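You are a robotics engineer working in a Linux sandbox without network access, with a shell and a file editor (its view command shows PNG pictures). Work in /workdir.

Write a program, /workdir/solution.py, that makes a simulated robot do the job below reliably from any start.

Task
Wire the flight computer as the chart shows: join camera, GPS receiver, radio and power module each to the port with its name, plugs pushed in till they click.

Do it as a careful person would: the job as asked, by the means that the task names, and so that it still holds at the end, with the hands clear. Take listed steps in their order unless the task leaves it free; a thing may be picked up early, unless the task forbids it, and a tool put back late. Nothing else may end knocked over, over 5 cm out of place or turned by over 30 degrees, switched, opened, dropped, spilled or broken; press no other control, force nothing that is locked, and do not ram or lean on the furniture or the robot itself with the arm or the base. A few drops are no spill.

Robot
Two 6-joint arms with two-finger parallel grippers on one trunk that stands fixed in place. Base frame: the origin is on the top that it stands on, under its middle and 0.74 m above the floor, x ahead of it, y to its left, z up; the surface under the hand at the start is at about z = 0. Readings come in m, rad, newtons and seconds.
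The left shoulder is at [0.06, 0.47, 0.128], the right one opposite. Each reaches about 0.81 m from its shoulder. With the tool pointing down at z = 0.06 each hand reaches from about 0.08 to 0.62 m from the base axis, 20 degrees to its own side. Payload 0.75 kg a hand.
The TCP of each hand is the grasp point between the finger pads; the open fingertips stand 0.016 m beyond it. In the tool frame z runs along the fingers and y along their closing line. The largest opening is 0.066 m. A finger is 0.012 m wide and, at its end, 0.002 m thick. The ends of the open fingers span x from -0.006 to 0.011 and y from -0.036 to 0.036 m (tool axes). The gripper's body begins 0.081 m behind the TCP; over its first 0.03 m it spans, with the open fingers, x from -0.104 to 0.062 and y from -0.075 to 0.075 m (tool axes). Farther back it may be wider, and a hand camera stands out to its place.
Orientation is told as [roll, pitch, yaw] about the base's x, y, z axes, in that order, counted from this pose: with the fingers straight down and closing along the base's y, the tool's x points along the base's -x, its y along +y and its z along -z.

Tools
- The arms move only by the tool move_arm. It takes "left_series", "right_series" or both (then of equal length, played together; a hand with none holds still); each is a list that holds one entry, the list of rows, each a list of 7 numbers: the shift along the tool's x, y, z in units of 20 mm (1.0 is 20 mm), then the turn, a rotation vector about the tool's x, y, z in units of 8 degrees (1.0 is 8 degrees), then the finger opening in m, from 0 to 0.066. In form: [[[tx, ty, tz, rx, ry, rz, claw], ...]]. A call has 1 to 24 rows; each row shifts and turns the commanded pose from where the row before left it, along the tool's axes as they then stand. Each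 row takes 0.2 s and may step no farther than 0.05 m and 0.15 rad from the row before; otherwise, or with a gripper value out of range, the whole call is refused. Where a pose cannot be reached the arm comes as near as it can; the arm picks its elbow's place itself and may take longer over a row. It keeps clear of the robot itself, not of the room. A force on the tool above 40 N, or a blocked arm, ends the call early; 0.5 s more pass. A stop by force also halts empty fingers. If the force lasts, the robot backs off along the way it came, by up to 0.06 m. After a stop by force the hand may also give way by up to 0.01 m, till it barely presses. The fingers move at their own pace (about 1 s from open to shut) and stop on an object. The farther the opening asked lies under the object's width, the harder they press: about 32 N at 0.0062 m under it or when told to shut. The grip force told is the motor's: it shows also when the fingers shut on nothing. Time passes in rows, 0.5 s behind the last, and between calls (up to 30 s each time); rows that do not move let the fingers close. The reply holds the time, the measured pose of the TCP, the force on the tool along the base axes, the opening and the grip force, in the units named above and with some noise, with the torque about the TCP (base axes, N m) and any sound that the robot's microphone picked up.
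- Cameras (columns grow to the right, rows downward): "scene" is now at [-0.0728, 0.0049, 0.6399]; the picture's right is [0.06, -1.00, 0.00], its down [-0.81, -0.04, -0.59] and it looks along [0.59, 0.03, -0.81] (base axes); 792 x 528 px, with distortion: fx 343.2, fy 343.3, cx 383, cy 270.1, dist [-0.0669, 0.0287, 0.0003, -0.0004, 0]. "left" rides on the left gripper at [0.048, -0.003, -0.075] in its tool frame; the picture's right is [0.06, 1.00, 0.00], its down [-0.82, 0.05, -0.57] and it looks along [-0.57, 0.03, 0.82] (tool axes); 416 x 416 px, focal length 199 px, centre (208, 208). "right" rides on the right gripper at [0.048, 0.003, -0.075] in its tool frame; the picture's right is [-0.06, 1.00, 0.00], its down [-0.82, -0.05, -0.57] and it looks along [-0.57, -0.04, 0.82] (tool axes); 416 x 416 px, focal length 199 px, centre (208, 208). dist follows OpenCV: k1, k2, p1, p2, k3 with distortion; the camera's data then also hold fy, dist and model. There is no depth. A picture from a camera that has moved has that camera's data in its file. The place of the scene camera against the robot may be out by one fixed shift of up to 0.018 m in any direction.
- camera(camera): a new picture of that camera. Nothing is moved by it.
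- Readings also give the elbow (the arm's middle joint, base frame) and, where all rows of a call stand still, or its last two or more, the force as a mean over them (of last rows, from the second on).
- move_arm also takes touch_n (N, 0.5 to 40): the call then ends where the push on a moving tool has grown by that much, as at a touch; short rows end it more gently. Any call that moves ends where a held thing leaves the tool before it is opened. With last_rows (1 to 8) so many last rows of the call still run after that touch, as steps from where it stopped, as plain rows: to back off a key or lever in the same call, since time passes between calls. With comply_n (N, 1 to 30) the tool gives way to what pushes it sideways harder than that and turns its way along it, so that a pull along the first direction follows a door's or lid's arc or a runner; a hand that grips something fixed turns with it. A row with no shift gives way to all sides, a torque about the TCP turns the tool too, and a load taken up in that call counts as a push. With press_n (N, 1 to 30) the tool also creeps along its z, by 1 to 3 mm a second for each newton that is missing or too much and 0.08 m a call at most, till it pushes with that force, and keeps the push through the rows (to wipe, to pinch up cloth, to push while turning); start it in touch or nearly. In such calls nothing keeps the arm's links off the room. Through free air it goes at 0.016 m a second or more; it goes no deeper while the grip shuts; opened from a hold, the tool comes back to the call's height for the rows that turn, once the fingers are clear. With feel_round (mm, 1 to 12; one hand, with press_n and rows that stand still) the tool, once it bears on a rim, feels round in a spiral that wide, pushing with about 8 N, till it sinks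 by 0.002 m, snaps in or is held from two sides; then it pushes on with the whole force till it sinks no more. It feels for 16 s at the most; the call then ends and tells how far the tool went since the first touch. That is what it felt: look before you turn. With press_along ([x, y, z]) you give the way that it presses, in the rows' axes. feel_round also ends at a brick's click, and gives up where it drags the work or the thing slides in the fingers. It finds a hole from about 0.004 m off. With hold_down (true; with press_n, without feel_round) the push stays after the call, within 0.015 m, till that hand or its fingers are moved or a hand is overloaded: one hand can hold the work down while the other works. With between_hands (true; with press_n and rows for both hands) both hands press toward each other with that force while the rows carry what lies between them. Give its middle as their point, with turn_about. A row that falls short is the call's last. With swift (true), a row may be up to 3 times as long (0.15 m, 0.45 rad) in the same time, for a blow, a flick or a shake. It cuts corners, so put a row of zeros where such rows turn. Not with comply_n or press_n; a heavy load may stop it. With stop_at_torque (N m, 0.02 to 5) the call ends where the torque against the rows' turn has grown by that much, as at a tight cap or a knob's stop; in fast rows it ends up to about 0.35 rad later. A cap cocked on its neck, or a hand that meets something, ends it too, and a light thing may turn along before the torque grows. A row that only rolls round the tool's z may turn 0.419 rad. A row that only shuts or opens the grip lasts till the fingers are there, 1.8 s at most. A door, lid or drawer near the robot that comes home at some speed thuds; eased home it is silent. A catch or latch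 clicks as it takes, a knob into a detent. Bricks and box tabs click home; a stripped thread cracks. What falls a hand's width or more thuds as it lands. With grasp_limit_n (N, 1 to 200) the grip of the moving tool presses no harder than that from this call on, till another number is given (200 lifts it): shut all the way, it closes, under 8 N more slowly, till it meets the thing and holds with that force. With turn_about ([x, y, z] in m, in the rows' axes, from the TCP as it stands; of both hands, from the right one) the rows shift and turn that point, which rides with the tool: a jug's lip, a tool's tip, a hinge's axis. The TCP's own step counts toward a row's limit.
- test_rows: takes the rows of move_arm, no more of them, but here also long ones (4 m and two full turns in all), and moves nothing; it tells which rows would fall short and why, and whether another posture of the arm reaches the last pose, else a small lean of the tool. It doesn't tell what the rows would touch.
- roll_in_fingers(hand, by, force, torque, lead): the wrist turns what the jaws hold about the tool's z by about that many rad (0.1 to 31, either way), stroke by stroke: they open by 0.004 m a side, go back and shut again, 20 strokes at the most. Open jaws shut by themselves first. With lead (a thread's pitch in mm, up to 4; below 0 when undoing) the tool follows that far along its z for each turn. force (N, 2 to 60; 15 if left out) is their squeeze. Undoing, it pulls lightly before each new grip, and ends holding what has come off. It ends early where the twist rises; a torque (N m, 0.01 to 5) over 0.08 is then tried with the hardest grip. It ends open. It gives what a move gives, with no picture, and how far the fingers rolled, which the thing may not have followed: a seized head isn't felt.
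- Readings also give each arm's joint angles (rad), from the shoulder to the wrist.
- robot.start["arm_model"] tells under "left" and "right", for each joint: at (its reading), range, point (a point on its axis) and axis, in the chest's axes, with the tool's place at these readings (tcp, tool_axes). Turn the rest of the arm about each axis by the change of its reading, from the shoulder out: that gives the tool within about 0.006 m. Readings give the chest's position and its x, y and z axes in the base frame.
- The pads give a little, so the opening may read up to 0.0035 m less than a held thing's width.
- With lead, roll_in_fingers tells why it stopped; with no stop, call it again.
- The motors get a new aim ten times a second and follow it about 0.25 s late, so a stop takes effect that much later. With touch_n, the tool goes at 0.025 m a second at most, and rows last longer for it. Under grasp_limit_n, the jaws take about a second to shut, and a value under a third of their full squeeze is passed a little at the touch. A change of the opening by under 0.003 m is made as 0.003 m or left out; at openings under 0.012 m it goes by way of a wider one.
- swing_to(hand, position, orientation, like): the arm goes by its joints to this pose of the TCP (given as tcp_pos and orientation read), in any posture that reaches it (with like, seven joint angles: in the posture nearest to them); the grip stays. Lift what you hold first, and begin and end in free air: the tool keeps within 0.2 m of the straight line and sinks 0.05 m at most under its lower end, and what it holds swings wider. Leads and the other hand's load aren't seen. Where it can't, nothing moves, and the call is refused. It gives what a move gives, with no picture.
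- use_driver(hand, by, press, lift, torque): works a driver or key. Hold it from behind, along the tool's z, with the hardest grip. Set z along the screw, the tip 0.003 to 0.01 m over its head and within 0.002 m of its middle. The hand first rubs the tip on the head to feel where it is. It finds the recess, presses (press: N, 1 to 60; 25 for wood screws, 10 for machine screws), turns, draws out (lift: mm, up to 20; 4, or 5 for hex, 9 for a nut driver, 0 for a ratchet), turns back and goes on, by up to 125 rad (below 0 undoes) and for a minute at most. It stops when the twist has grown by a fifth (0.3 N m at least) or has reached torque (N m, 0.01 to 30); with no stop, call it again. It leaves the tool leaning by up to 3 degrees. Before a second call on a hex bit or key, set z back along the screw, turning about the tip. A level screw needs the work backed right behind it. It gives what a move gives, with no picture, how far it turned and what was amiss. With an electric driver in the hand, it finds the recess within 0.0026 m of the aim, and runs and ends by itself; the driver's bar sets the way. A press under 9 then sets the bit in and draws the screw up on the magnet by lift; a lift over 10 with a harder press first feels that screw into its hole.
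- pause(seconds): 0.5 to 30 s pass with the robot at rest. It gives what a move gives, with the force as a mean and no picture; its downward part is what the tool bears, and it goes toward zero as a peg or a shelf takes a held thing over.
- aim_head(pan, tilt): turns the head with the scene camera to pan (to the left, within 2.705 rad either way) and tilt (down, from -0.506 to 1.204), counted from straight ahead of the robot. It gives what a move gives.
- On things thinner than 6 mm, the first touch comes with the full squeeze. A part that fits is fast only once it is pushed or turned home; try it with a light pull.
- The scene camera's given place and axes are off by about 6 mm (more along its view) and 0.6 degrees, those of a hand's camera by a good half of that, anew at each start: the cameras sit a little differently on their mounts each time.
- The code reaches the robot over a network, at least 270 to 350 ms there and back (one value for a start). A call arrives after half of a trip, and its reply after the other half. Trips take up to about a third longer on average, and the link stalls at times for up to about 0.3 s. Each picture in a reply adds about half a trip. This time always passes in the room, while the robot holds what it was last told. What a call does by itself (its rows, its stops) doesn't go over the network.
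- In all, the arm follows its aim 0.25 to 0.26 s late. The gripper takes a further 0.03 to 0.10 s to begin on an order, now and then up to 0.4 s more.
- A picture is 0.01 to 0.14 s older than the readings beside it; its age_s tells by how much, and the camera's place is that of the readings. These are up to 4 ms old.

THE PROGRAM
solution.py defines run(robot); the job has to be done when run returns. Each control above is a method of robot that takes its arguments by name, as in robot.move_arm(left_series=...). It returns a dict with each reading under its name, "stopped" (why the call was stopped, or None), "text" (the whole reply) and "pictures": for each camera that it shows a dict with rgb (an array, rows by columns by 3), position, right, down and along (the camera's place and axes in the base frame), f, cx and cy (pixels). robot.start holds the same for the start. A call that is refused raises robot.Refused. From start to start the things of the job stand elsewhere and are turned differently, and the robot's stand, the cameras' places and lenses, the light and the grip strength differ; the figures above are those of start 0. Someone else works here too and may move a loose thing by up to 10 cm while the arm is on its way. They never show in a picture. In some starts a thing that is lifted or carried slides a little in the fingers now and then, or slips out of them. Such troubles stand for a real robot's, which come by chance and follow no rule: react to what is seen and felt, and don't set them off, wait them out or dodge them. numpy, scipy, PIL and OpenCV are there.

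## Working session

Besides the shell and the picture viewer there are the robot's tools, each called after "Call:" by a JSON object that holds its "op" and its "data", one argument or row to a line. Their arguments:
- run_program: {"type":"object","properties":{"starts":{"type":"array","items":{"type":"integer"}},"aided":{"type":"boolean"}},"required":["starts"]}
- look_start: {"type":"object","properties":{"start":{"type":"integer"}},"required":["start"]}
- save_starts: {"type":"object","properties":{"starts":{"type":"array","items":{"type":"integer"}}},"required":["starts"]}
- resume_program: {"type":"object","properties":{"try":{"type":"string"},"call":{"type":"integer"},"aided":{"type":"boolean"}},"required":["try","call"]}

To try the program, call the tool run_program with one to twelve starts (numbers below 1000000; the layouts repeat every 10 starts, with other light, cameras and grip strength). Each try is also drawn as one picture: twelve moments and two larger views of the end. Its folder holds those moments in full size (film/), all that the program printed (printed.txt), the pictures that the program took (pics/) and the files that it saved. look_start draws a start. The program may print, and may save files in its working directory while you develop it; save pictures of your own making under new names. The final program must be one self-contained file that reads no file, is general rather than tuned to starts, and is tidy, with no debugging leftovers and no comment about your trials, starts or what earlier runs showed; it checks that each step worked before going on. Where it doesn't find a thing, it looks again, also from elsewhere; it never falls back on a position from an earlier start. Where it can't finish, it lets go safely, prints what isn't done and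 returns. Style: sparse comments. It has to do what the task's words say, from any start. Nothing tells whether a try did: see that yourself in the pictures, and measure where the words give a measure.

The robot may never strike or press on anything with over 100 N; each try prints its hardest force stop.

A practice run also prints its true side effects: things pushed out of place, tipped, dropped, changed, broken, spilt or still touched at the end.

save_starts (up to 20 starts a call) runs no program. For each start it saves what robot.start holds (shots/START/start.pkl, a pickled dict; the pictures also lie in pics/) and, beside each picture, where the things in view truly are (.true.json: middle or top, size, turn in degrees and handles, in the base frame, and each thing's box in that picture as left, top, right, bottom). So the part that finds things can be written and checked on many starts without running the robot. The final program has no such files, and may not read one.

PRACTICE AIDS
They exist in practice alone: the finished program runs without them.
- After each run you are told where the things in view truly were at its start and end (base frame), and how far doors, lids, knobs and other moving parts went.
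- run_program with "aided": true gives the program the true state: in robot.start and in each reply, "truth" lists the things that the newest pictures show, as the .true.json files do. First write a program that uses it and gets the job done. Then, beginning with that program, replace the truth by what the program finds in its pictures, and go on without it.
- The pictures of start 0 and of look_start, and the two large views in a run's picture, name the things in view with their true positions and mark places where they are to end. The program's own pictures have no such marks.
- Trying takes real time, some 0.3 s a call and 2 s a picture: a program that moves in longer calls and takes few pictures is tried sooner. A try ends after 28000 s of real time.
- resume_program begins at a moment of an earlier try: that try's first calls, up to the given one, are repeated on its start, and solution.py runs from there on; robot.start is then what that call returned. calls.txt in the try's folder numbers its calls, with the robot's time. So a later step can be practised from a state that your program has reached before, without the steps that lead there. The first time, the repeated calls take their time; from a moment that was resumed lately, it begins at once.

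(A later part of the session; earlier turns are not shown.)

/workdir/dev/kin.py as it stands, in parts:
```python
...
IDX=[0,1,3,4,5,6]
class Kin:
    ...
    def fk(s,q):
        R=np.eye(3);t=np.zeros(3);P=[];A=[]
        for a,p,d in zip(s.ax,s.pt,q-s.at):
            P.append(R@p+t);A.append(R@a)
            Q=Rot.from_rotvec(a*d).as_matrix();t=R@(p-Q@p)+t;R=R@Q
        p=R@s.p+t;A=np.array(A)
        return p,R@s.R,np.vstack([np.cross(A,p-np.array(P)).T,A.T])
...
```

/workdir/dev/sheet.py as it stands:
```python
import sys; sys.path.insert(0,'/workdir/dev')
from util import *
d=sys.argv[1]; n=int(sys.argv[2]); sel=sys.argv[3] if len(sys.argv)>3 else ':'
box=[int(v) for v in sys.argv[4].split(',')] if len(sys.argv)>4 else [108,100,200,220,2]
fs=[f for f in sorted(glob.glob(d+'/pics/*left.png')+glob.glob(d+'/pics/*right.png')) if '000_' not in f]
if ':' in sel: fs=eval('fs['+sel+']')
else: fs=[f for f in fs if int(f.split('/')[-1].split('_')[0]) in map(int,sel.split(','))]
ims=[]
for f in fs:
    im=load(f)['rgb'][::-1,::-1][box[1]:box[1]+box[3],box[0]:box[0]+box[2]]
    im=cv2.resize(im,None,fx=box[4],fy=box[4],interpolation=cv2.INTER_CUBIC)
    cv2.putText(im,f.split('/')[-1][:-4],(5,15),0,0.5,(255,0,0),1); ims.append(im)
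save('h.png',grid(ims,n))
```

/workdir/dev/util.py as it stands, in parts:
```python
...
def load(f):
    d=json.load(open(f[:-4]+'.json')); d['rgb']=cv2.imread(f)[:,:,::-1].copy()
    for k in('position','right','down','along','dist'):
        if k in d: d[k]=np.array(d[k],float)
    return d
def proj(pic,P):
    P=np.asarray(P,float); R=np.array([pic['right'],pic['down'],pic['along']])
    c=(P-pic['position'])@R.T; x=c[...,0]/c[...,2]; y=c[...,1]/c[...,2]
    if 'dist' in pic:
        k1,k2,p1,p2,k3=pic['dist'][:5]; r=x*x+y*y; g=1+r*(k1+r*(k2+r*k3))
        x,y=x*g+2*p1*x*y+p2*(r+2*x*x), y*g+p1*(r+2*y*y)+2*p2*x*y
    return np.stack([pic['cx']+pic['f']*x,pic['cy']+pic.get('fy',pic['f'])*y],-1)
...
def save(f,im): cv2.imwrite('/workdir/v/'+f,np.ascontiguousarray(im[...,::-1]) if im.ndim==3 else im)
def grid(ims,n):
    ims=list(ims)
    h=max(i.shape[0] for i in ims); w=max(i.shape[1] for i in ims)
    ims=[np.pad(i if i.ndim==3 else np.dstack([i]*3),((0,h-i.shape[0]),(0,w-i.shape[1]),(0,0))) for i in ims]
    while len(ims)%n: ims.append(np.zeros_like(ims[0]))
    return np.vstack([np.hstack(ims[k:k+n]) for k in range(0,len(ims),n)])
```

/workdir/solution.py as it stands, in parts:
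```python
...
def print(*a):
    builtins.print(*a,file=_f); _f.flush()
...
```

```bash
cd /workdir; cat > /tmp/a.py <<'E'
import sys; sys.path.insert(0,'dev')
from kin import *
np.set_printoptions(precision=2,suppress=True,linewidth=200)
L=pickle.load(open('runs/012_start0/log.pkl','rb'))
K=Kin(L[0][3],'left')
rows=[]
for e in L:
    if e[0]=='id':
        r=e[3];q=np.array(r['left_joint angles'])[IDX];J=K.fk(q)[2]
        w=np.r_[r.get('left_mean force',r['left_wrist_force']),r['left_ft_torque']]
        tau=-J.T@w
        print(e[1],(e[2]-q)*1000,tau,w,np.array(r['left_tcp_pos'])*1000)
        rows.append((e[2]-q,tau))
D=np.array([r[0] for r in rows]);T=np.array([r[1] for r in rows])
for j in range(6):
    A=np.c_[D[:,j],np.ones(len(D))];c=np.linalg.lstsq(A,T[:,j],rcond=None)[0];print(j,c,np.std(A@c-T[:,j]))
print(J)
E
python3 /tmp/a.py; grep -n "^KP" solution.py
```

```text
0 [20.14 -0.18 -3.2   7.74 -6.46 -2.21] [ 1.19  1.05  1.07  0.67  0.27 -0.04] [ 3.01 -1.57  1.78  0.24 -0.1   0.13] [341.4 -28.4  44.3]
0 [39.14 -0.18 -3.2  11.74 -6.46 -4.21] [ 2.9  -1.7  -2.15  0.5  -1.19 -0.03] [ 1.83  7.15 -2.37 -0.14 -0.01 -0.02] [341.4 -28.4  44.3]
0 [ 0.14 -0.18 -3.2   4.74 -6.46 -0.21] [ 0.21 -0.44 -1.06 -0.01 -0.64  0.06] [-1.5   3.8  -0.45 -0.13 -0.09 -0.11] [341.4 -28.4  44.4]
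0 [-17.86  -0.18  -2.2    0.74  -6.46   1.79] [-1.23  0.38 -0.08 -0.27 -0.16  0.04] [-2.63  0.45  0.79 -0.01 -0.1  -0.05] [341.5 -28.4  44.4]
0 [-37.86  -0.18  -2.2   -1.26  -6.46   2.79] [-2.57  0.88  0.91 -0.56  0.42  0.05] [-3.05 -3.81  1.52  0.19  0.    0.02] [341.5 -28.4  44.4]
0 [ 2.14 -0.18 -2.2   0.74 -6.46 -0.21] [ 0.05 -0.84 -0.91 -0.21 -0.36 -0.  ] [-0.94  2.   -1.32 -0.12  0.05 -0.04] [341.5 -28.4  44.4]
1 [ -0.86  24.82  -7.2   12.74  -0.46 -11.21] [-0.5   6.48  3.35  0.63 -0.14 -0.1 ] [-1.65  0.48 11.83  0.22 -0.12  0.19] [341.3 -28.6  43.7]
1 [-0.86 37.82  1.8  12.74 -7.46 -5.21] [ 0.13  8.41  1.48  0.8  -2.56 -0.04] [-7.45 13.45 16.94  0.01 -0.32  0.05] [341.3 -28.7  39.8]
1 [ -0.86 -12.18  -0.2   11.74  -6.46  -2.21] [-0.47  0.86  1.97  0.15  1.28  0.03] [ 2.81 -6.76  0.7   0.17  0.07  0.03] [341.3 -28.6  39.6]
1 [  2.14 -32.18  -5.2    0.74  -0.46   2.79] [-0.43 -3.32  1.43 -0.09  2.69  0.13] [  7.25 -14.19  -7.8    0.23   0.18  -0.05] [341.3 -28.4  39.8]
1 [  2.14 -55.18  -7.2   -1.26   0.54   6.79] [-0.83 -5.18  1.97 -0.3   4.06  0.14] [ 10.24 -20.85 -12.21   0.18   0.26  -0.08] [341.3 -28.3  39.9]
1 [ 4.14 -5.18 -7.2  -1.26  2.54  6.79] [-0.15 -1.4   0.52 -0.11  0.96  0.05] [ 3.02 -5.98 -2.98  0.23  0.21  0.03] [341.2 -28.3  40. ]
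2 [ 2.14 -2.18  3.8   2.74  9.54  8.79] [-0.58  2.34  4.02  0.41  2.4   0.03] [  5.38 -11.71   2.43   0.17   0.07   0.03] [341.1 -27.8  39.9]
2 [-0.86 -0.18 16.8  12.74 11.54 13.79] [-0.6   3.9   5.78  0.83  3.45  0.14] [  7.39 -14.58   4.08  -0.1   -0.11  -0.18] [340.5 -27.1  39.7]
2 [  4.14  -0.18 -16.2   -2.26   7.54  13.79] [ 0.58 -4.14 -3.03 -0.37 -0.69  0.13] [-0.46  3.54 -6.93 -0.14  0.08 -0.19] [340.5 -27.3  40.1]
2 [  4.14  -5.18 -25.2   -4.26  -0.46  -4.21] [ 0.64 -5.89 -5.4  -0.77 -2.09 -0.02] [-3.81  9.06 -8.9  -0.07  0.09 -0.01] [340.9 -27.9  40.2]
2 [  4.14 -14.18 -26.2   -9.26 -20.46 -11.21] [ 1.21 -8.41 -9.05 -1.22 -4.29 -0.12] [ -8.3   18.67 -11.65  -0.06   0.16   0.1 ] [340.7 -28.7  40.9]
2 [ 2.14 -7.18 -3.2  -1.26 -4.46 -9.21] [-0.59  2.05  2.11  0.07  0.81 -0.11] [ 1.17 -4.83  3.2   0.18  0.09  0.18] [340.6 -28.4  40.6]
3 [ 7.14 -5.18 -2.2  13.74 -4.46 -2.21] [ 0.52  1.42  0.95  0.46  0.09 -0.01] [ 1.2  -0.48  2.52  0.15 -0.11  0.06] [340.7 -28.3  40.9]
3 [14.14 -3.18  1.8  16.74 -2.46 -4.21] [0.98 2.16 1.87 0.73 0.51 0.03] [ 3.19 -2.35  3.63  0.25 -0.07  0.05] [340.9 -28.5  41.3]
3 [ 4.14 -5.18 -3.2  -8.26 -2.46 -4.21] [ 0.45 -3.52 -1.67 -0.44  0.1  -0.03] [ 1.49 -1.06 -6.3  -0.04  0.27  0.01] [340.7 -28.3  40.9]
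3 [ -2.86  -7.18  -7.2  -15.26  -4.46  -2.21] [-0.13 -4.2  -2.68 -0.81 -0.44 -0.07] [-1.01  1.15 -7.12 -0.07  0.25  0.05] [340.4 -28.1  40.8]
3 [-11.86  -9.18  -9.2  -15.26  -6.46  -4.21] [-0.95 -4.33 -2.72 -1.19 -0.47 -0.08] [-2.24  0.18 -7.12  0.06  0.38  0.11] [340.3 -27.9  40.4]
3 [-2.86 -9.18 -3.2  12.74 -6.46 -7.21] [ 0.14  0.48 -0.12  0.11 -0.33 -0.01] [-0.7   1.72  1.1   0.01 -0.08  0.01] [340.5 -28.2  40.8]
4 [ 0.14 -9.18  3.8   2.74 11.54 16.79] [ 0.76 -4.56 -1.66 -0.15  0.81  0.2 ] [ 3.56 -2.53 -8.98 -0.25  0.05 -0.3 ] [340.3 -27.1  41.2]
4 [-0.86 -9.18  8.8   2.74 26.54 32.79] [ 0.43 -4.37  0.4  -0.02  2.7   0.3 ] [  7.68 -10.49 -10.18  -0.37   0.09  -0.45] [339.1 -26.   42.8]
4 [ -2.86  -9.18   4.8    2.74 -20.46 -14.21] [-0.45  2.05  1.14  0.15 -0.11 -0.13] [-0.91 -0.86  3.93  0.27 -0.08  0.24] [339.1 -28.3  42.2]
4 [ -0.86  -7.18  -0.2    0.74 -36.46 -28.21] [-0.23  2.4  -0.92 -0.13 -2.24 -0.26] [-5.85  8.13  6.36  0.4   0.02  0.42] [339.5 -29.2  41.5]
4 [  2.14  -3.18 -10.2   -2.26 -48.46 -40.21] [-0.27  3.06 -2.76 -0.34 -4.25 -0.39] [-11.2   16.79   9.24   0.53  -0.02   0.61] [340.2 -29.8  40.5]
4 [ 2.14 -3.18 -7.2  -4.26  2.54  2.79] [ 0.53 -3.41 -3.09 -0.42 -1.1   0.04] [-1.8   5.48 -5.34 -0.17  0.07 -0.11] [340.8 -28.6  41.2]
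5 [ 2.14 -3.18 -7.2  -2.26  2.54  9.79] [ 0.04 -2.07 -0.94 -0.29  0.05  0.05] [ 0.77 -1.12 -3.57  0.08  0.2  -0.03] [340.7 -29.   41.4]
5 [ 0.14 -3.18 -5.2  -1.26  4.54 11.79] [ 0.16 -2.76 -1.18 -0.31  0.21  0.11] [ 1.4  -1.54 -4.96  0.02  0.22 -0.11] [340.4 -29.4  41.4]
5 [ 0.14 -3.18 -5.2  -1.26 -2.46 -4.21] [ 0.63 -2.91 -2.75 -0.27 -1.02  0.02] [-1.56  5.32 -4.58 -0.17 -0.02 -0.08] [340.3 -28.2  41.2]
5 [  2.14  -3.18  -5.2   -1.26  -6.46 -12.21] [ 0.11 -0.37 -0.58 -0.15 -0.38 -0.13] [-0.89  1.49 -0.4  -0.01  0.02  0.13] [340.5 -27.7  41.3]
5 [  2.14  -3.18  -5.2   -1.26  -7.46 -16.21] [ 0.07 -0.43 -1.34 -0.18 -1.03 -0.12] [-2.6   4.41  0.01  0.02 -0.04  0.13] [340.3 -27.1  41.2]
5 [ 0.14 -3.18 -7.2   0.74 -0.46 -0.21] [-0.3   0.57  1.24 -0.01  0.73 -0.03] [ 1.67 -4.38  0.64  0.16  0.14  0.09] [340.2 -28.3  41.3]
0 [70.12 -0.04] 0.41804497066868207
1 [157.98   0.04] 2.7629747485842713
2 [262.62   0.71] 1.7535536530905265
3 [58.27 -0.18] 0.21597897559767654
4 [96.39  0.34] 1.2882549459114148
5 [9.45 0.01] 0.03564371392571011
[[-0.5  -0.03 -0.1  -0.17 -0.05 -0.  ]
 [-0.28  0.08  0.24 -0.05  0.19  0.  ]
 [-0.   -0.57 -0.32 -0.06 -0.02 -0.  ]
 [ 0.    0.92  0.92 -0.38  0.9  -0.34]
 [ 0.    0.39  0.39  0.89  0.29  0.01]
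 [-1.    0.    0.    0.25  0.32  0.94]]
97:KP=np.array([80,85,80,30,35,15.])
```

View /workdir/start0/pics/000_scene.png

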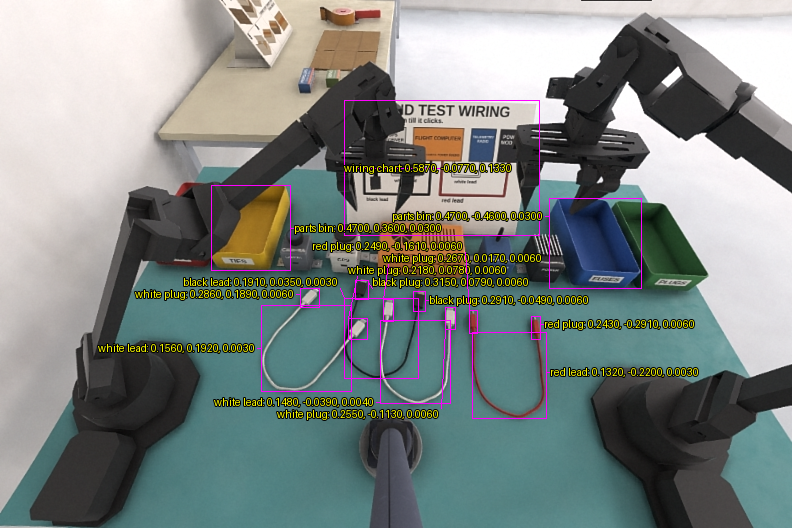

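```bash
cd /workdir; ls runs/012_start0/pics | head -30; python3 dev/sheet.py runs/012_start0 3 0:6 108,90,200,220,2; python3 -c "
import json;d=json.load(open('shots/0/pics/000_scene.true.json'));print(set(t['name'] for t in (d if isinstance(d,list) else d['things'])))"; ls shots/0/pics
```

```text
000_left.json
000_left.png
000_right.json
000_right.png
000_scene.json
000_scene.png
011_left.json
011_left.png
023_left.json
023_left.png
029_left.json
029_left.png
035_left.json
035_left.png
046_left.json
046_left.png
052_left.json
052_left.png
102_left.json
102_left.png
{'black plug', 'parts bin', 'white plug', 'red plug', 'wiring chart', 'black lead', 'white lead', 'red lead'}
000_left.json
000_left.png
000_left.true.json
000_right.json
000_right.png
000_right.true.json
000_scene.json
000_scene.png
000_scene.true.json
```

View /workdir/v/h.png

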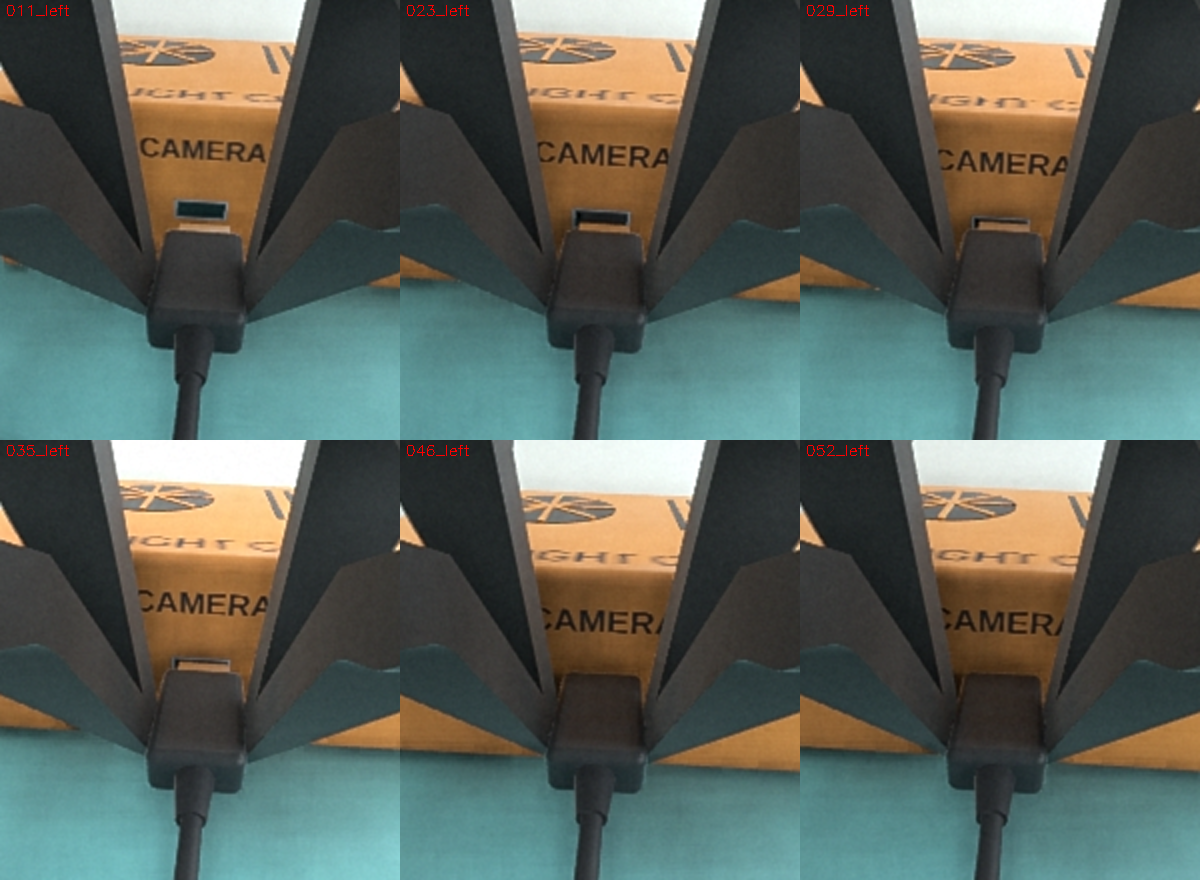

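View /workdir/v/h.png

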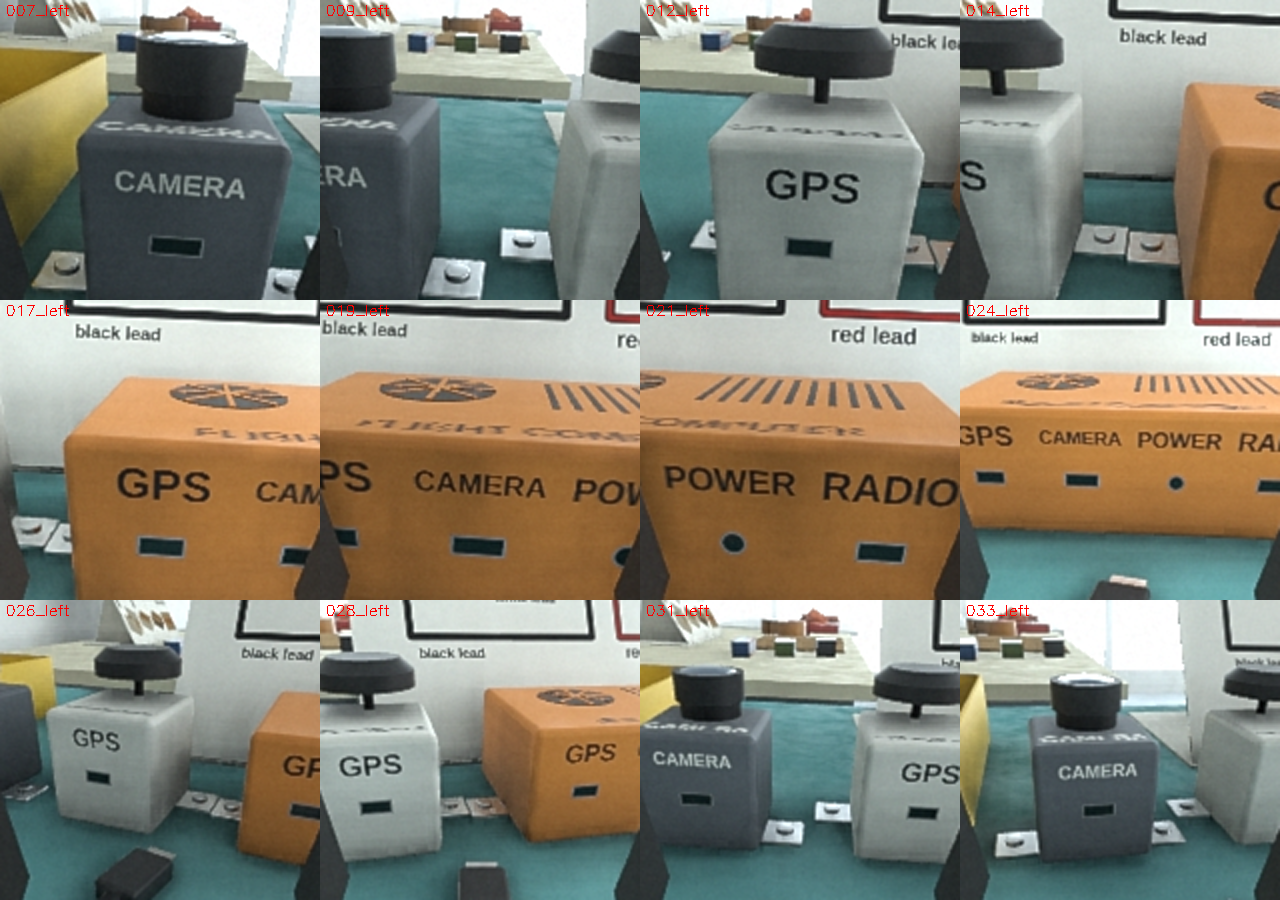

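```bash
mkdir -p /workdir/src; cd /workdir; cat > dev/portv.py <<'E'
import numpy as np, cv2
from scipy.spatial.transform import Rotation as Rot
from scipy import ndimage

def arc(x, y, rx, ry, a, b):
    t = np.radians(np.linspace(a, b, 16))
    return list(zip(x + rx * np.cos(t), y + ry * np.sin(t)))

STEM = [(284, -200), (284, 1600)]
def bowl(x, r, low):
    return [(284, 1295)] + arc(x, (1295 + low) / 2, r, (1295 - low) / 2, 90, -90) + [(284, low)]
FONT = {
    'A': (1479, [[(130, -200), (739, 1440), (1346, -200)], [(430, 470), (1050, 470)]]),
    'C': (1479, [arc(790, 705, 558, 608, 36, 326)]),
    'D': (1479, [STEM, bowl(680, 565, 114)]),
    'E': (1366, [STEM, [(284, 114), (1170, 114)], [(284, 713), (1070, 713)], [(284, 1295), (1130, 1295)]]),
    'G': (1593, [arc(805, 705, 572, 608, 36, 315) + [(1335, 280), (1335, 630), (950, 630)]]),
    'I': (569, [STEM]),
    'M': (1706, [[(268, -200), (268, 1440), (370, 1440), (853, 60), (1336, 1440), (1438, 1440), (1438, -200)]]),
    'O': (1593, [arc(795, 705, 562, 608, 0, 360)]),
    'P': (1366, [STEM, bowl(780, 368, 610)]),
    'R': (1479, [STEM, bowl(830, 365, 650), [(900, 600), (1390, -200)]]),
    'S': (1366, [arc(690, 1025, 425, 290, 15, 250) + arc(680, 400, 460, 305, 72, -168)]),
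    'W': (1933, [[(100, 1600), (540, 40), (966, 1370), (1392, 40), (1833, 1600)]]),
}
CELL = 0.0002
SPAN = (-0.026, 0.026, -0.008, 0.030)
def lettering(name, width, lift, side=0.0, tall=1.0):
    total = sum(FONT[c][0] for c in name)
    im = np.zeros((142, total // 10), np.uint8)
    x = 0
    for c in name:
        for line in FONT[c][1]:
            pts = np.array([((x + a) * 1.6, (1414 - b) * 1.6) for a, b in line], np.int32)
            cv2.polylines(im, [pts], False, 255, 26, cv2.LINE_AA, 4)
        x += FONT[c][0]
    k = total / 10 / width
    u, v = plane()
    return cv2.remap(cv2.GaussianBlur(im, (0, 0), 2), np.float32((u - side) * k + total / 20), np.float32(70.9 - (v - lift) * k / tall), cv2.INTER_LINEAR) / np.float32(255)
def plane():
    return np.meshgrid(np.arange(SPAN[0], SPAN[1] + CELL / 2, CELL), np.arange(SPAN[2], SPAN[3] + CELL / 2, CELL))
def layers(name, width, lift, hw, hh, side=0.0, tall=1.0, rim=0.0006):
    u, v = plane()
    d = np.hypot(u, v) - hw if name == 'POWER' else np.maximum(abs(u) - hw, abs(v) - hh)
    hole = np.clip(0.5 - d / CELL, 0, 1)
    frame = np.clip(0.5 - (d - rim) / CELL, 0, 1) - hole
    return np.float32([lettering(name, width, lift, side, tall), hole, frame])
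def axes(pic):
    return np.array([pic['right'], pic['down'], pic['along']], float)
def project(pic, P):
    c = (np.asarray(P, float) - pic['position']) @ axes(pic).T
    return c[..., :2] / c[..., 2:] * pic['f'] + (pic['cx'], pic['cy'])
def rays(pic, px):
    return np.c_[(px - (pic['cx'], pic['cy'])) / pic['f'], np.ones(len(px))] @ axes(pic)
def on_face(P, R, u, v):
    return P - np.multiply.outer(u, R[:, 1]) + np.multiply.outer(v, R[:, 2])
def face_uv(pic, ray, P, R):
    o, d = (pic['position'] - P) @ R, ray @ R
    t = -o[0] / d[:, 0]
    return np.stack([-(o[1] + t * d[:, 1]), o[2] + t * d[:, 2]])
def sample(layer, uv):
    return ndimage.map_coordinates(layer, [(uv[1] - SPAN[2]) / CELL, (uv[0] - SPAN[0]) / CELL], order=1)
def grey(pic):
    return np.float32(pic['rgb']) @ np.float32([.3, .55, .15])
def turned(w, R):
    return Rot.from_rotvec(w).as_matrix() @ R
def search_port(pic, L, sign, P, R, reach, free=None, depths=(0,), spins=(0,)):
    """Best placing of the label and socket near P; returns score and position."""
    g = grey(pic); best = (-1, P, R)
    free = np.ones(g.shape, np.float32) if free is None else np.float32(free)
    step = 3
    t = cv2.GaussianBlur(sign * L[0] - 0.8 * L[1] * (sign < 0) + (0.6 * L[2] - .25 * L[1]) * (sign > 0), (0, 0), 3)[::step, ::step]
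    s = CELL * step; n = int(reach / s)
    u, v = np.meshgrid(SPAN[0] + s * np.arange(-n, t.shape[1] + n), SPAN[2] + s * np.arange(-n, t.shape[0] + n))
    win = np.float32(cv2.dilate(np.float32(L.sum(0) > .3), np.ones((25, 25)))[::step, ::step])
    view = (P - pic['position']) / ((P - pic['position']) @ R[:, 0])
    for dx in depths:
      for a in spins:
        Q = P + dx * view; S = turned(view / np.linalg.norm(view) * a, R)
        px = np.float32(project(pic, on_face(Q, S, u, v)))
        im = cv2.remap(g, px, None, cv2.INTER_LINEAR); m = cv2.remap(free, px, None, cv2.INTER_NEAREST)
        im = (im - im.mean()) * m
        c = lambda a, b: cv2.matchTemplate(a, b, cv2.TM_CCORR)
        N = c(m, win) + 1e-3; si = c(im, win); st = c(m, t * win)
        ncc = (c(im, t * win) - si * st / N) / np.sqrt(np.maximum(c(im * im, win) - si * si / N, 4 * N) * np.maximum(c(m, t * t * win) - st * st / N, 1e-2))
        ncc *= np.clip(N / win.sum() / 0.45, 0, 1)
        i, j = np.unravel_index(ncc.argmax(), ncc.shape)
        if ncc[i, j] > best[0]: best = (float(ncc[i, j]), on_face(Q, S, (j - n) * s, (i - n) * s), S)
    return best
def fit_port(pic, L, P, R, prior, free=None, extra=(), blurs=(1.6, 1.1, .8, .8)):
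    P0, R0, sp, sr = prior
    g = grey(pic); ex = np.zeros(len(extra))
    near = np.float32(cv2.dilate(np.float32(L.sum(0) > .3), np.ones((23, 23))))
    for blur in blurs:
        box = project(pic, on_face(P, R, np.array(SPAN[:2] * 2), np.repeat(SPAN[2:], 2)))
        lo, hi = np.clip(box.min(0), 0, 415).astype(int), np.clip(box.max(0), 0, 415).astype(int)
        px = np.mgrid[lo[0]:hi[0] + 1, lo[1]:hi[1] + 1].reshape(2, -1).T
        ray = rays(pic, px); uv = face_uv(pic, ray, P, R)
        keep = sample(near, uv) > .5
        if free is not None: keep &= free[px[:, 1], px[:, 0]]
        px, ray = px[keep], ray[keep]
        if len(px) < 150: return None
        y = (cv2.GaussianBlur(g, (0, 0), np.sqrt(blur ** 2 - .55)))[px[:, 1], px[:, 0]]
        s = np.linalg.norm(np.diff(project(pic, on_face(P, R, np.array([0, CELL, CELL]), np.array([0, 0, CELL]) + .012)), axis=0), axis=1)
        soft = lambda l: cv2.GaussianBlur(l, (0, 0), blur / s[0], sigmaY=blur / s[1])
        B = np.array([soft(l) for l in L]); E = np.array([[soft(l) for l in e] for e in extra])
        w = np.ones(len(y))
        for _ in range(4):
            uv = face_uv(pic, ray, P, R); top = uv[1] > .011
            Bx = B + np.tensordot(ex, E, 1).astype(np.float32) if len(extra) else B
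            A = np.array([sample(b, uv) for b in Bx] + [top, ~top, uv[0] * 50, (uv[0] * 50) ** 2, uv[1] * 50]).T
            c = np.linalg.solve((A.T * w) @ A + 1e-3 * np.eye(8), (A.T * w) @ y)
            r = y - A @ c
            sig = max(1.5 * np.median(abs(r)), 0.06 * abs(c[0]), 1.5)
            w = 1 / (1 + (r / (2.5 * sig)) ** 2)
            gv, gu = np.gradient(np.tensordot(c[:3], Bx, 1), CELL)
            grad = np.array([sample(gu, uv), sample(gv, uv)])
            J = np.array([((face_uv(pic, ray, P + e[:3], turned(e[3:], R)) - uv) * grad).sum(0) / 1e-5 for e in np.eye(6) * 1e-5] + [sample(np.tensordot(c[:3], e, 1), uv) for e in E]).T
            J = np.c_[J, A]; H = (J.T * w) @ J / (3 * sig) ** 2; b = (J.T * w) @ r / (3 * sig) ** 2
            k = np.r_[np.ones(3) / sp ** 2, np.ones(3) / sr ** 2]
            H[:6, :6] += np.diag(k); b[:6] += k * np.r_[P0 - P, Rot.from_matrix(R0 @ R.T).as_rotvec()]
            C = np.linalg.inv(H + 1e-6 * np.eye(len(H))); d = C @ b
            P, R = P + d[:3], turned(d[3:6], R); ex = ex + d[6:6 + len(ex)]
    flat = y - A[:, 3:] @ np.linalg.lstsq(A[:, 3:], y, rcond=None)[0]
    return dict(P=P, R=R, fit=1 - (w * r * r).sum() / (w * flat * flat).sum(), c=c, sd=np.sqrt(np.diag(C))[:6 + len(ex)], ex=ex, px=px, y=y, model=A @ c)
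E
cat > /tmp/a.py <<'E'
import sys; sys.path.insert(0,'dev')
from util import *
from portv import *
np.set_printoptions(precision=2,suppress=True,linewidth=200)
LAB={'CAMERA':[.039,.021,.008,.0031],'GPS':[.028,.021,.0068,.003],'POWER':[.039,.021,.0033,.0033],'RADIO':[.039,.021,.0068,.003]}
PORTS=[('CAMERA',.285,1),('GPS',.175,-1),('GPS',.0675,-1),('CAMERA',.0225,-1),('POWER',-.0225,-1),('RADIO',-.0675,-1),('RADIO',-.175,1),('POWER',-.285,1)]
ims=[]
for f in sorted(glob.glob('runs/003_start0/pics/*t.png'))[2:]:
    pic=load(f)
    for n,o,sg in PORTS:
        P=np.array([.360,-.0505+o,.030]);px=project(pic,P+[0,0,.01])
        if abs(px[0]-208)>45 or np.linalg.norm(P-pic['position'])>.15: continue
        L=layers(n,*LAB[n]);R=np.eye(3)
        s,Q,S=search_port(pic,L,sg,P,R,.02,depths=(-.012,-.006,0,.006,.012),spins=(-.04,0,.04))
        r=fit_port(pic,L,Q,S,(P,R,.02,.06))
        print(f[-13:],n,o,'%.2f'%s,(Q-P)*1e3,(r['P']-P)*1e3,np.degrees(Rot.from_matrix(r['R']).as_rotvec()),'%.3f'%r['fit'],r['c'][:3],r['sd'][:3]*1e3,np.degrees(r['sd'][3:]))
        a=np.zeros((416,416),np.uint8);b=a.copy();px=r['px'];a[px[:,1],px[:,0]]=np.clip(r['y'],0,255);b[px[:,1],px[:,0]]=np.clip(r['model'],0,255)
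        sl=np.s_[px[:,1].min():px[:,1].max(),px[:,0].min():px[:,0].max()]
        ims.append(cv2.resize(np.vstack([a[sl][::-1,::-1],b[sl][::-1,::-1]]),None,fx=3,fy=3,interpolation=cv2.INTER_CUBIC))
save('a.png',grid(ims[:15],5))
E
time python3 /tmp/a.py
```

```text
/007_left.png CAMERA 0.285 0.88 [-0.1  -4.78 -0.76] [ 2.31 -5.57 -1.84] [ 0.38  0.81 -2.05] 0.919 [102.09 -33.5   74.85] [0.2  0.07 0.11] [0.22 0.36 0.59]
/012_left.png GPS 0.175 0.90 [ 0. -6.  0.] [ 1.08 -5.8  -0.21] [ 0.02 -1.24 -2.42] 0.939 [-109.23 -100.68  -13.89] [0.3  0.07 0.18] [0.21 0.45 0.64]
/017_left.png GPS 0.0675 0.88 [ 0.  -1.8  0.6] [ 1.4  -2.03  0.37] [ 0.05 -1.38 -1.88] 0.943 [-88.96 -78.8   54.8 ] [0.28 0.06 0.17] [0.18 0.42 0.57]
/019_left.png CAMERA 0.0225 0.85 [ 0.  -1.2  1.2] [ 2.64 -1.01 -0.04] [ 0.25  0.42 -1.49] 0.913 [-72.24 -69.71  60.58] [0.25 0.06 0.15] [0.21 0.42 0.64]
/021_left.png POWER -0.0225 0.89 [ 6.    1.41 -0.74] [3.59 1.   0.11] [ 0.31  0.37 -0.96] 0.919 [-75.13 -71.02  37.06] [0.31 0.12 0.15] [0.2  0.43 0.6 ]
/021_left.png RADIO -0.0675 0.89 [0.  0.  1.2] [ 2.51 -0.31 -0.09] [ 0.23  0.42 -1.52] 0.948 [-81.28 -75.99  56.76] [0.18 0.07 0.1 ] [0.17 0.29 0.47]
042_right.png POWER -0.285 0.91 [-6.06  2.85  2.05] [-3.56  3.36  0.61] [-1.45  2.    1.04] 0.949 [113.25  -3.84  88.04] [0.18 0.07 0.08] [0.21 0.4  0.51]
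047_right.png RADIO -0.175 0.93 [-0.08  3.66  1.68] [-2.99  3.57  2.64] [-1.27  0.75  0.51] 0.963 [ 98.59 -17.76  69.95] [0.14 0.06 0.07] [0.16 0.29 0.44]
051_right.png RADIO -0.0675 0.89 [-0.01  0.1   3.  ] [-2.43  0.46  4.03] [-1.    0.49  0.81] 0.967 [-58.88 -63.25  34.75] [0.12 0.04 0.06] [0.12 0.23 0.38]
054_right.png POWER -0.0225 0.87 [ 0.01 -0.48  3.62] [-1.7  -0.37  4.27] [-0.93  1.13  1.15] 0.960 [-51.32 -60.12  18.81] [0.14 0.04 0.06] [0.13 0.3  0.45]
056_right.png CAMERA 0.0225 0.86 [ 0.08 -2.83  4.9 ] [-1.64 -2.38  5.67] [-0.87  0.67  1.38] 0.963 [-50.92 -71.69  37.65] [0.15 0.05 0.08] [0.12 0.26 0.4 ]
real	0m3.446s
user	0m3.180s
sys	0m0.190s
```

View /workdir/v/a.png

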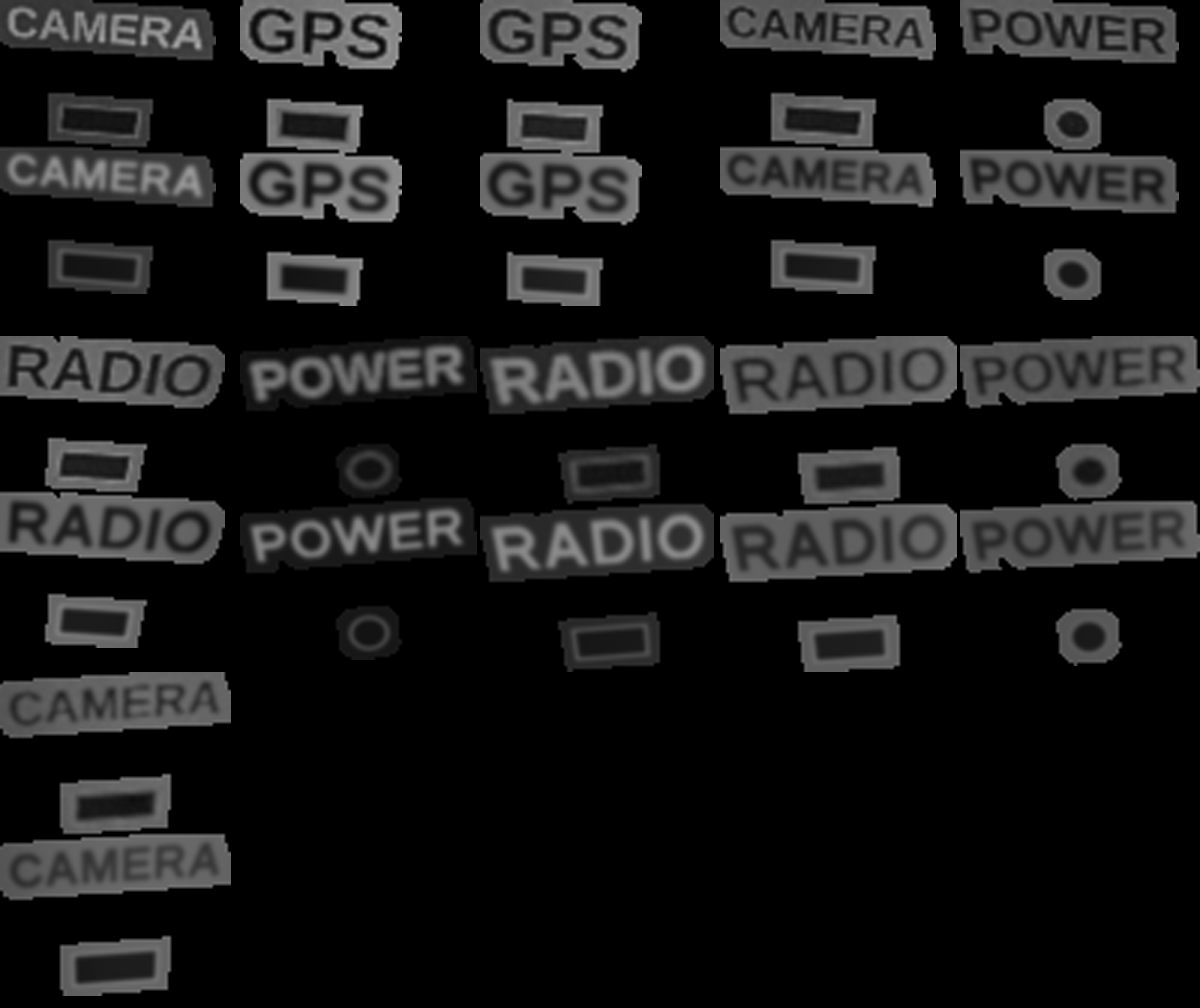

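```bash
cd /workdir; cat > dev/calib_rig.py <<'E'
import sys; sys.path.insert(0,'dev')
from util import *
from portv import *
np.set_printoptions(precision=2,suppress=True,linewidth=200)
NAMES=['CAMERA','GPS','POWER','RADIO']
# width lift hw hh side tall rim
LAB={'CAMERA':[.039,.021,.008,.0031,0,1,.0006],'GPS':[.028,.021,.0068,.003,0,1,.0006],'POWER':[.039,.021,.0033,.0033,0,1,.0006],'RADIO':[.039,.021,.0068,.003,0,1,.0006]}
LAB={k:np.array(v) for k,v in LAB.items()}
PORTS=[('CAMERA',.285,1),('GPS',.175,-1),('GPS',.0675,-1),('CAMERA',.0225,-1),('POWER',-.0225,-1),('RADIO',-.0675,-1),('RADIO',-.175,1),('POWER',-.285,1)]
OFF=np.array([[0,p[1],0] for p in PORTS],float);O0=OFF.copy()
C0=np.array([.360,-.0505,.030])
obs=[]
for f in sorted(glob.glob('runs/00[23]_start0/pics/*t.png')):
    if '000_' in f: continue
    pic=load(f);got=[]
    for k,(n,o,sg) in enumerate(PORTS):
        P=C0+OFF[k];px=project(pic,P+[0,0,.01]);d=P-pic['position']
        if abs(px[0]-208)>110 or np.linalg.norm(d)>.2 or d[0]/np.linalg.norm(d)<.55: continue
        L=layers(n,*LAB[n]);R=np.eye(3)
        s,Q,S=search_port(pic,L,sg,P,R,.015,depths=(-.006,0,.006),spins=(-.02,.02))
        if s<.7: continue
        r=fit_port(pic,L,Q,S,(P,R,.01,.03))
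        if r and r['fit']>.85 and (abs(r['y']-r['model'])>35).mean()<.03: got.append((k,r))
    if got:
        k,r=max(got,key=lambda g:len(g[1]['y']))
        obs.append(dict(f=f,pic=pic,R=r['R'],C=r['P']-r['R']@OFF[k],ports={k:(r['P'],r['R']) for k,r in got}));print(f,[g[0] for g in got])
def lin(pic,L,E,P,R):
    g=grey(pic);blur=.9
    near = np.float32(cv2.dilate(np.float32(L.sum(0) > .3), np.ones((19, 19))))
    box = project(pic, on_face(P, R, np.array(SPAN[:2] * 2), np.repeat(SPAN[2:], 2)))
    lo, hi = np.clip(box.min(0), 0, 415).astype(int), np.clip(box.max(0), 0, 415).astype(int)
    px = np.mgrid[lo[0]:hi[0] + 1, lo[1]:hi[1] + 1].reshape(2, -1).T
    ray = rays(pic, px); uv = face_uv(pic, ray, P, R);keep = sample(near, uv) > .5
    px, ray,uv = px[keep], ray[keep],uv[:,keep]
    y=cv2.GaussianBlur(g,(0,0),.5)[px[:,1],px[:,0]]
    s = np.linalg.norm(np.diff(project(pic, on_face(P, R, np.array([0, CELL, CELL]), np.array([0, 0, CELL]) + .012)), axis=0), axis=1)
    soft = lambda l,k=1: cv2.GaussianBlur(l, (0, 0), k*blur / s[0], sigmaY=k*blur / s[1])
    B=np.array([soft(l) for l in L]);top=uv[1]>.011
    A = np.array([sample(b, uv) for b in B] + [top, ~top, uv[0] * 50, (uv[0] * 50) ** 2, uv[1] * 50]).T
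    c=np.linalg.lstsq(A,y,rcond=None)[0];M=np.tensordot(c[:3],L,1)
    A=np.c_[A,sample(soft(M,1.3)-soft(M),uv)/50];c=np.linalg.lstsq(A,y,rcond=None)[0]
    r=y-A@c;sig=max(1.5*np.median(abs(r)),.04*abs(c[0]));w=1/(1+(r/2.5/sig)**2)
    gv,gu=np.gradient(soft(M),CELL);grad=np.array([sample(gu,uv),sample(gv,uv)])
    J = np.array([((face_uv(pic, ray, P + e[:3], turned(e[3:], R)) - uv) * grad).sum(0) / 1e-5 for e in np.eye(6) * 1e-5] + [sample(soft(np.tensordot(c[:3], e, 1)), uv) for e in E]).T
    sw=np.sqrt(w)/(3*sig);J=J*sw[:,None];A=A*sw[:,None];r=r*sw
    J=J-A@np.linalg.lstsq(A,J,rcond=None)[0]
    return J,r
for it in range(12):
    Ls={n:layers(n,*LAB[n]) for n in NAMES};st=np.array([1e-4]*5+[.01,1e-4])
    Es={n:[(layers(n,*(LAB[n]+e))-layers(n,*(LAB[n]-e)))/2/e.sum() for e in np.diag(st)] for n in NAMES}
    N=len(obs)*6+28+24;H=np.zeros((N,N));b=np.zeros(N);tot=0
    for i,o in enumerate(obs):
        for k,(P,R) in o['ports'].items():
            n=PORTS[k][0];Pm=o['C']+o['R']@OFF[k]
            if it>0: P,R=Pm,o['R']
            J,r=lin(o['pic'],Ls[n],Es[n],P,R);tot+=r@r
            r=r-J[:,:6]@np.r_[Pm-P,Rot.from_matrix(o['R']@R.T).as_rotvec()]
            d=o['R']@OFF[k];Jf=np.c_[J[:,:3],J[:,3:6]+np.cross(d,J[:,:3]),J[:,6:],J[:,:3]@o['R']]
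            ix=np.r_[i*6+np.arange(6),len(obs)*6+NAMES.index(n)*7+np.arange(7),N-24+3*k+np.arange(3)]
            H[np.ix_(ix,ix)]+=Jf.T@Jf;b[ix]+=Jf.T@r
        kk=np.r_[np.ones(3)/.01**2,np.ones(3)/.03**2];ix=i*6+np.arange(6)
        H[ix,ix]+=kk;b[ix]+=kk*np.r_[C0-o['C'],-Rot.from_matrix(o['R']).as_rotvec()]
    ix=np.arange(N-52,N-24);H[ix,ix]+=1/(np.tile(st,4)*10)**2
    for k in range(8):
        kk=1/np.array([1e-5]*3 if 2<=k<=5 else [.002,.003,.001])**2;ix=N-24+3*k+np.arange(3);H[ix,ix]+=kk;b[ix]+=kk*(O0[k]-OFF[k])
    C=np.linalg.inv(H);d=C@b
    for i,o in enumerate(obs): o['C']=o['C']+d[i*6:i*6+3];o['R']=turned(d[i*6+3:i*6+6],o['R'])
    for j,n in enumerate(NAMES): LAB[n]=LAB[n]+d[N-52+7*j:N-45+7*j]
    OFF=OFF+d[-24:].reshape(8,3);print(it,tot)
sd=np.sqrt(np.diag(C))
for j,n in enumerate(NAMES): print(n,LAB[n]*1000,sd[N-52+7*j:N-45+7*j]*1000)
print(np.c_[OFF*1000,sd[-24:].reshape(8,3)*1000])
for o in obs: print(o['f'][5:8],o['f'][-13:],(o['C']+o['R']@OFF[list(o['ports'])[0]]-C0-OFF[list(o['ports'])[0]])*1000,np.degrees(Rot.from_matrix(o['R']).as_rotvec()))
E
time python3 dev/calib_rig.py | grep -v "^runs"
```

```text
0 2875.1895358544944
1 3200.450213192513
2 3101.6538019099685
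3 3018.281401209368
4 3007.8982986672
5 3027.2144347265976
6 2986.2167911690226
7 3044.484252004009
8 3062.688713233187
9 3034.1828793764107
10 3028.663039237733
11 3049.396795751843
CAMERA [  38.25   20.71    7.43    2.57   -0.27 1003.04    1.09] [0.12 0.07 0.04 0.03 0.05 5.27 0.25]
GPS [  27.52   20.59    6.6     2.69   -0.24 1003.82   -0.71] [0.13 0.09 0.25 0.24 0.1  7.3  0.21]
POWER [  37.92   20.78    2.98    3.3    -0.1  1032.62    1.37] [0.09 0.05 0.04 1.   0.05 4.37 0.11]
RADIO [  38.22   20.98    6.5     2.58   -0.07 1056.37    1.29] [0.09 0.06 0.04 0.03 0.04 5.08 0.08]
[[  -0.14  284.53   -0.05    1.96    2.87    1.  ]
 [   0.    175.      0.      2.      3.      1.  ]
 [   0.     67.5     0.      0.01    0.01    0.01]
 [  -0.     22.5    -0.      0.01    0.01    0.01]
 [   0.    -22.49    0.      0.01    0.01    0.01]
 [  -0.    -67.51   -0.      0.01    0.01    0.01]
 [  -0.74 -174.27    0.05    1.89    2.66    0.99]
 [  -0.76 -284.58   -0.08    1.93    2.76    0.99]]
002 /013_left.png [ 0.77 -1.47  1.29] [ 0.83 -0.3  -0.28]
002 020_right.png [-4.05  0.18  7.3 ] [-0.43 -0.04  1.8 ]
002 023_right.png [-3.    3.78  5.42] [-0.35 -0.05  2.4 ]
003 /007_left.png [ 0.24 -5.16 -0.51] [ 0.94  0.3  -0.78]
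003 /017_left.png [-0.21 -2.11  1.34] [ 0.58 -0.65 -0.78]
003 /019_left.png [ 0.57 -1.17  1.18] [ 0.79 -0.04 -0.41]
003 /021_left.png [1.01 0.24 1.61] [ 0.57 -1.18 -0.74]
003 /024_left.png [ 3.72 -1.7   1.95] [ 0.57  0.84 -0.23]
003 042_right.png [-4.58  2.79  2.01] [-1.21  0.01  1.52]
003 047_right.png [-3.23  2.73  3.26] [-0.98 -1.13  1.26]
003 051_right.png [-3.8   0.36  4.82] [-0.79 -0.95  1.41]
003 054_right.png [-3.95 -0.51  5.57] [-0.69 -0.6   1.53]
003 056_right.png [-5.56 -2.15  6.54] [-0.36  0.2   2.07]
003 058_right.png [-2.6  -0.02  6.  ] [-0.52 -0.    1.29]
003 063_right.png [0.36 1.34 3.65] [-1.2  -1.75  0.62]
003 068_right.png [-4.22  1.52  1.04] [-1.11 -0.3   0.55]
real	0m8.602s
user	0m13.562s
sys	0m0.192s
```

```bash
cd /workdir; cat > /tmp/a.py <<'E'
import sys; sys.path.insert(0,'dev')
from util import *
T=json.load(open('shots/0/pics/000_scene.true.json'));T=T if isinstance(T,list) else T['things']
c=[]
for f in sorted(glob.glob('runs/00[234]_start0/pics/*t.png')):
    pic=load(f)
    for t in T:
        if 'plug' in t['name']:
            P=np.array(t['centre']);d=np.linalg.norm(P-pic['position']);px=proj(pic,P)
            if (P-pic['position'])@pic['along']>0.03 and 60<px.min() and px.max()<356 and d<.16: c.append((t['name'],d,f,px))
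ims=[]
for n in('black','white','red'):
    for _,d,f,px in sorted([a for a in c if a[0].startswith(n)],key=lambda a:a[1])[:4]:
        im=load(f)['rgb'];x,y=px.astype(int);im=cv2.resize(im[y-55:y+55,x-50:x+50][::-1,::-1],None,fx=3,fy=3,interpolation=cv2.INTER_CUBIC)
        cv2.putText(im,f[5:8]+f[-13:-4]+' %.3f'%d,(5,15),0,.5,(255,255,0));ims.append(im)
    while len(ims)%4: ims.append(ims[0]*0)
save('a.png',grid(ims,4))
E
python3 /tmp/a.py
```

```text
(no output)
```

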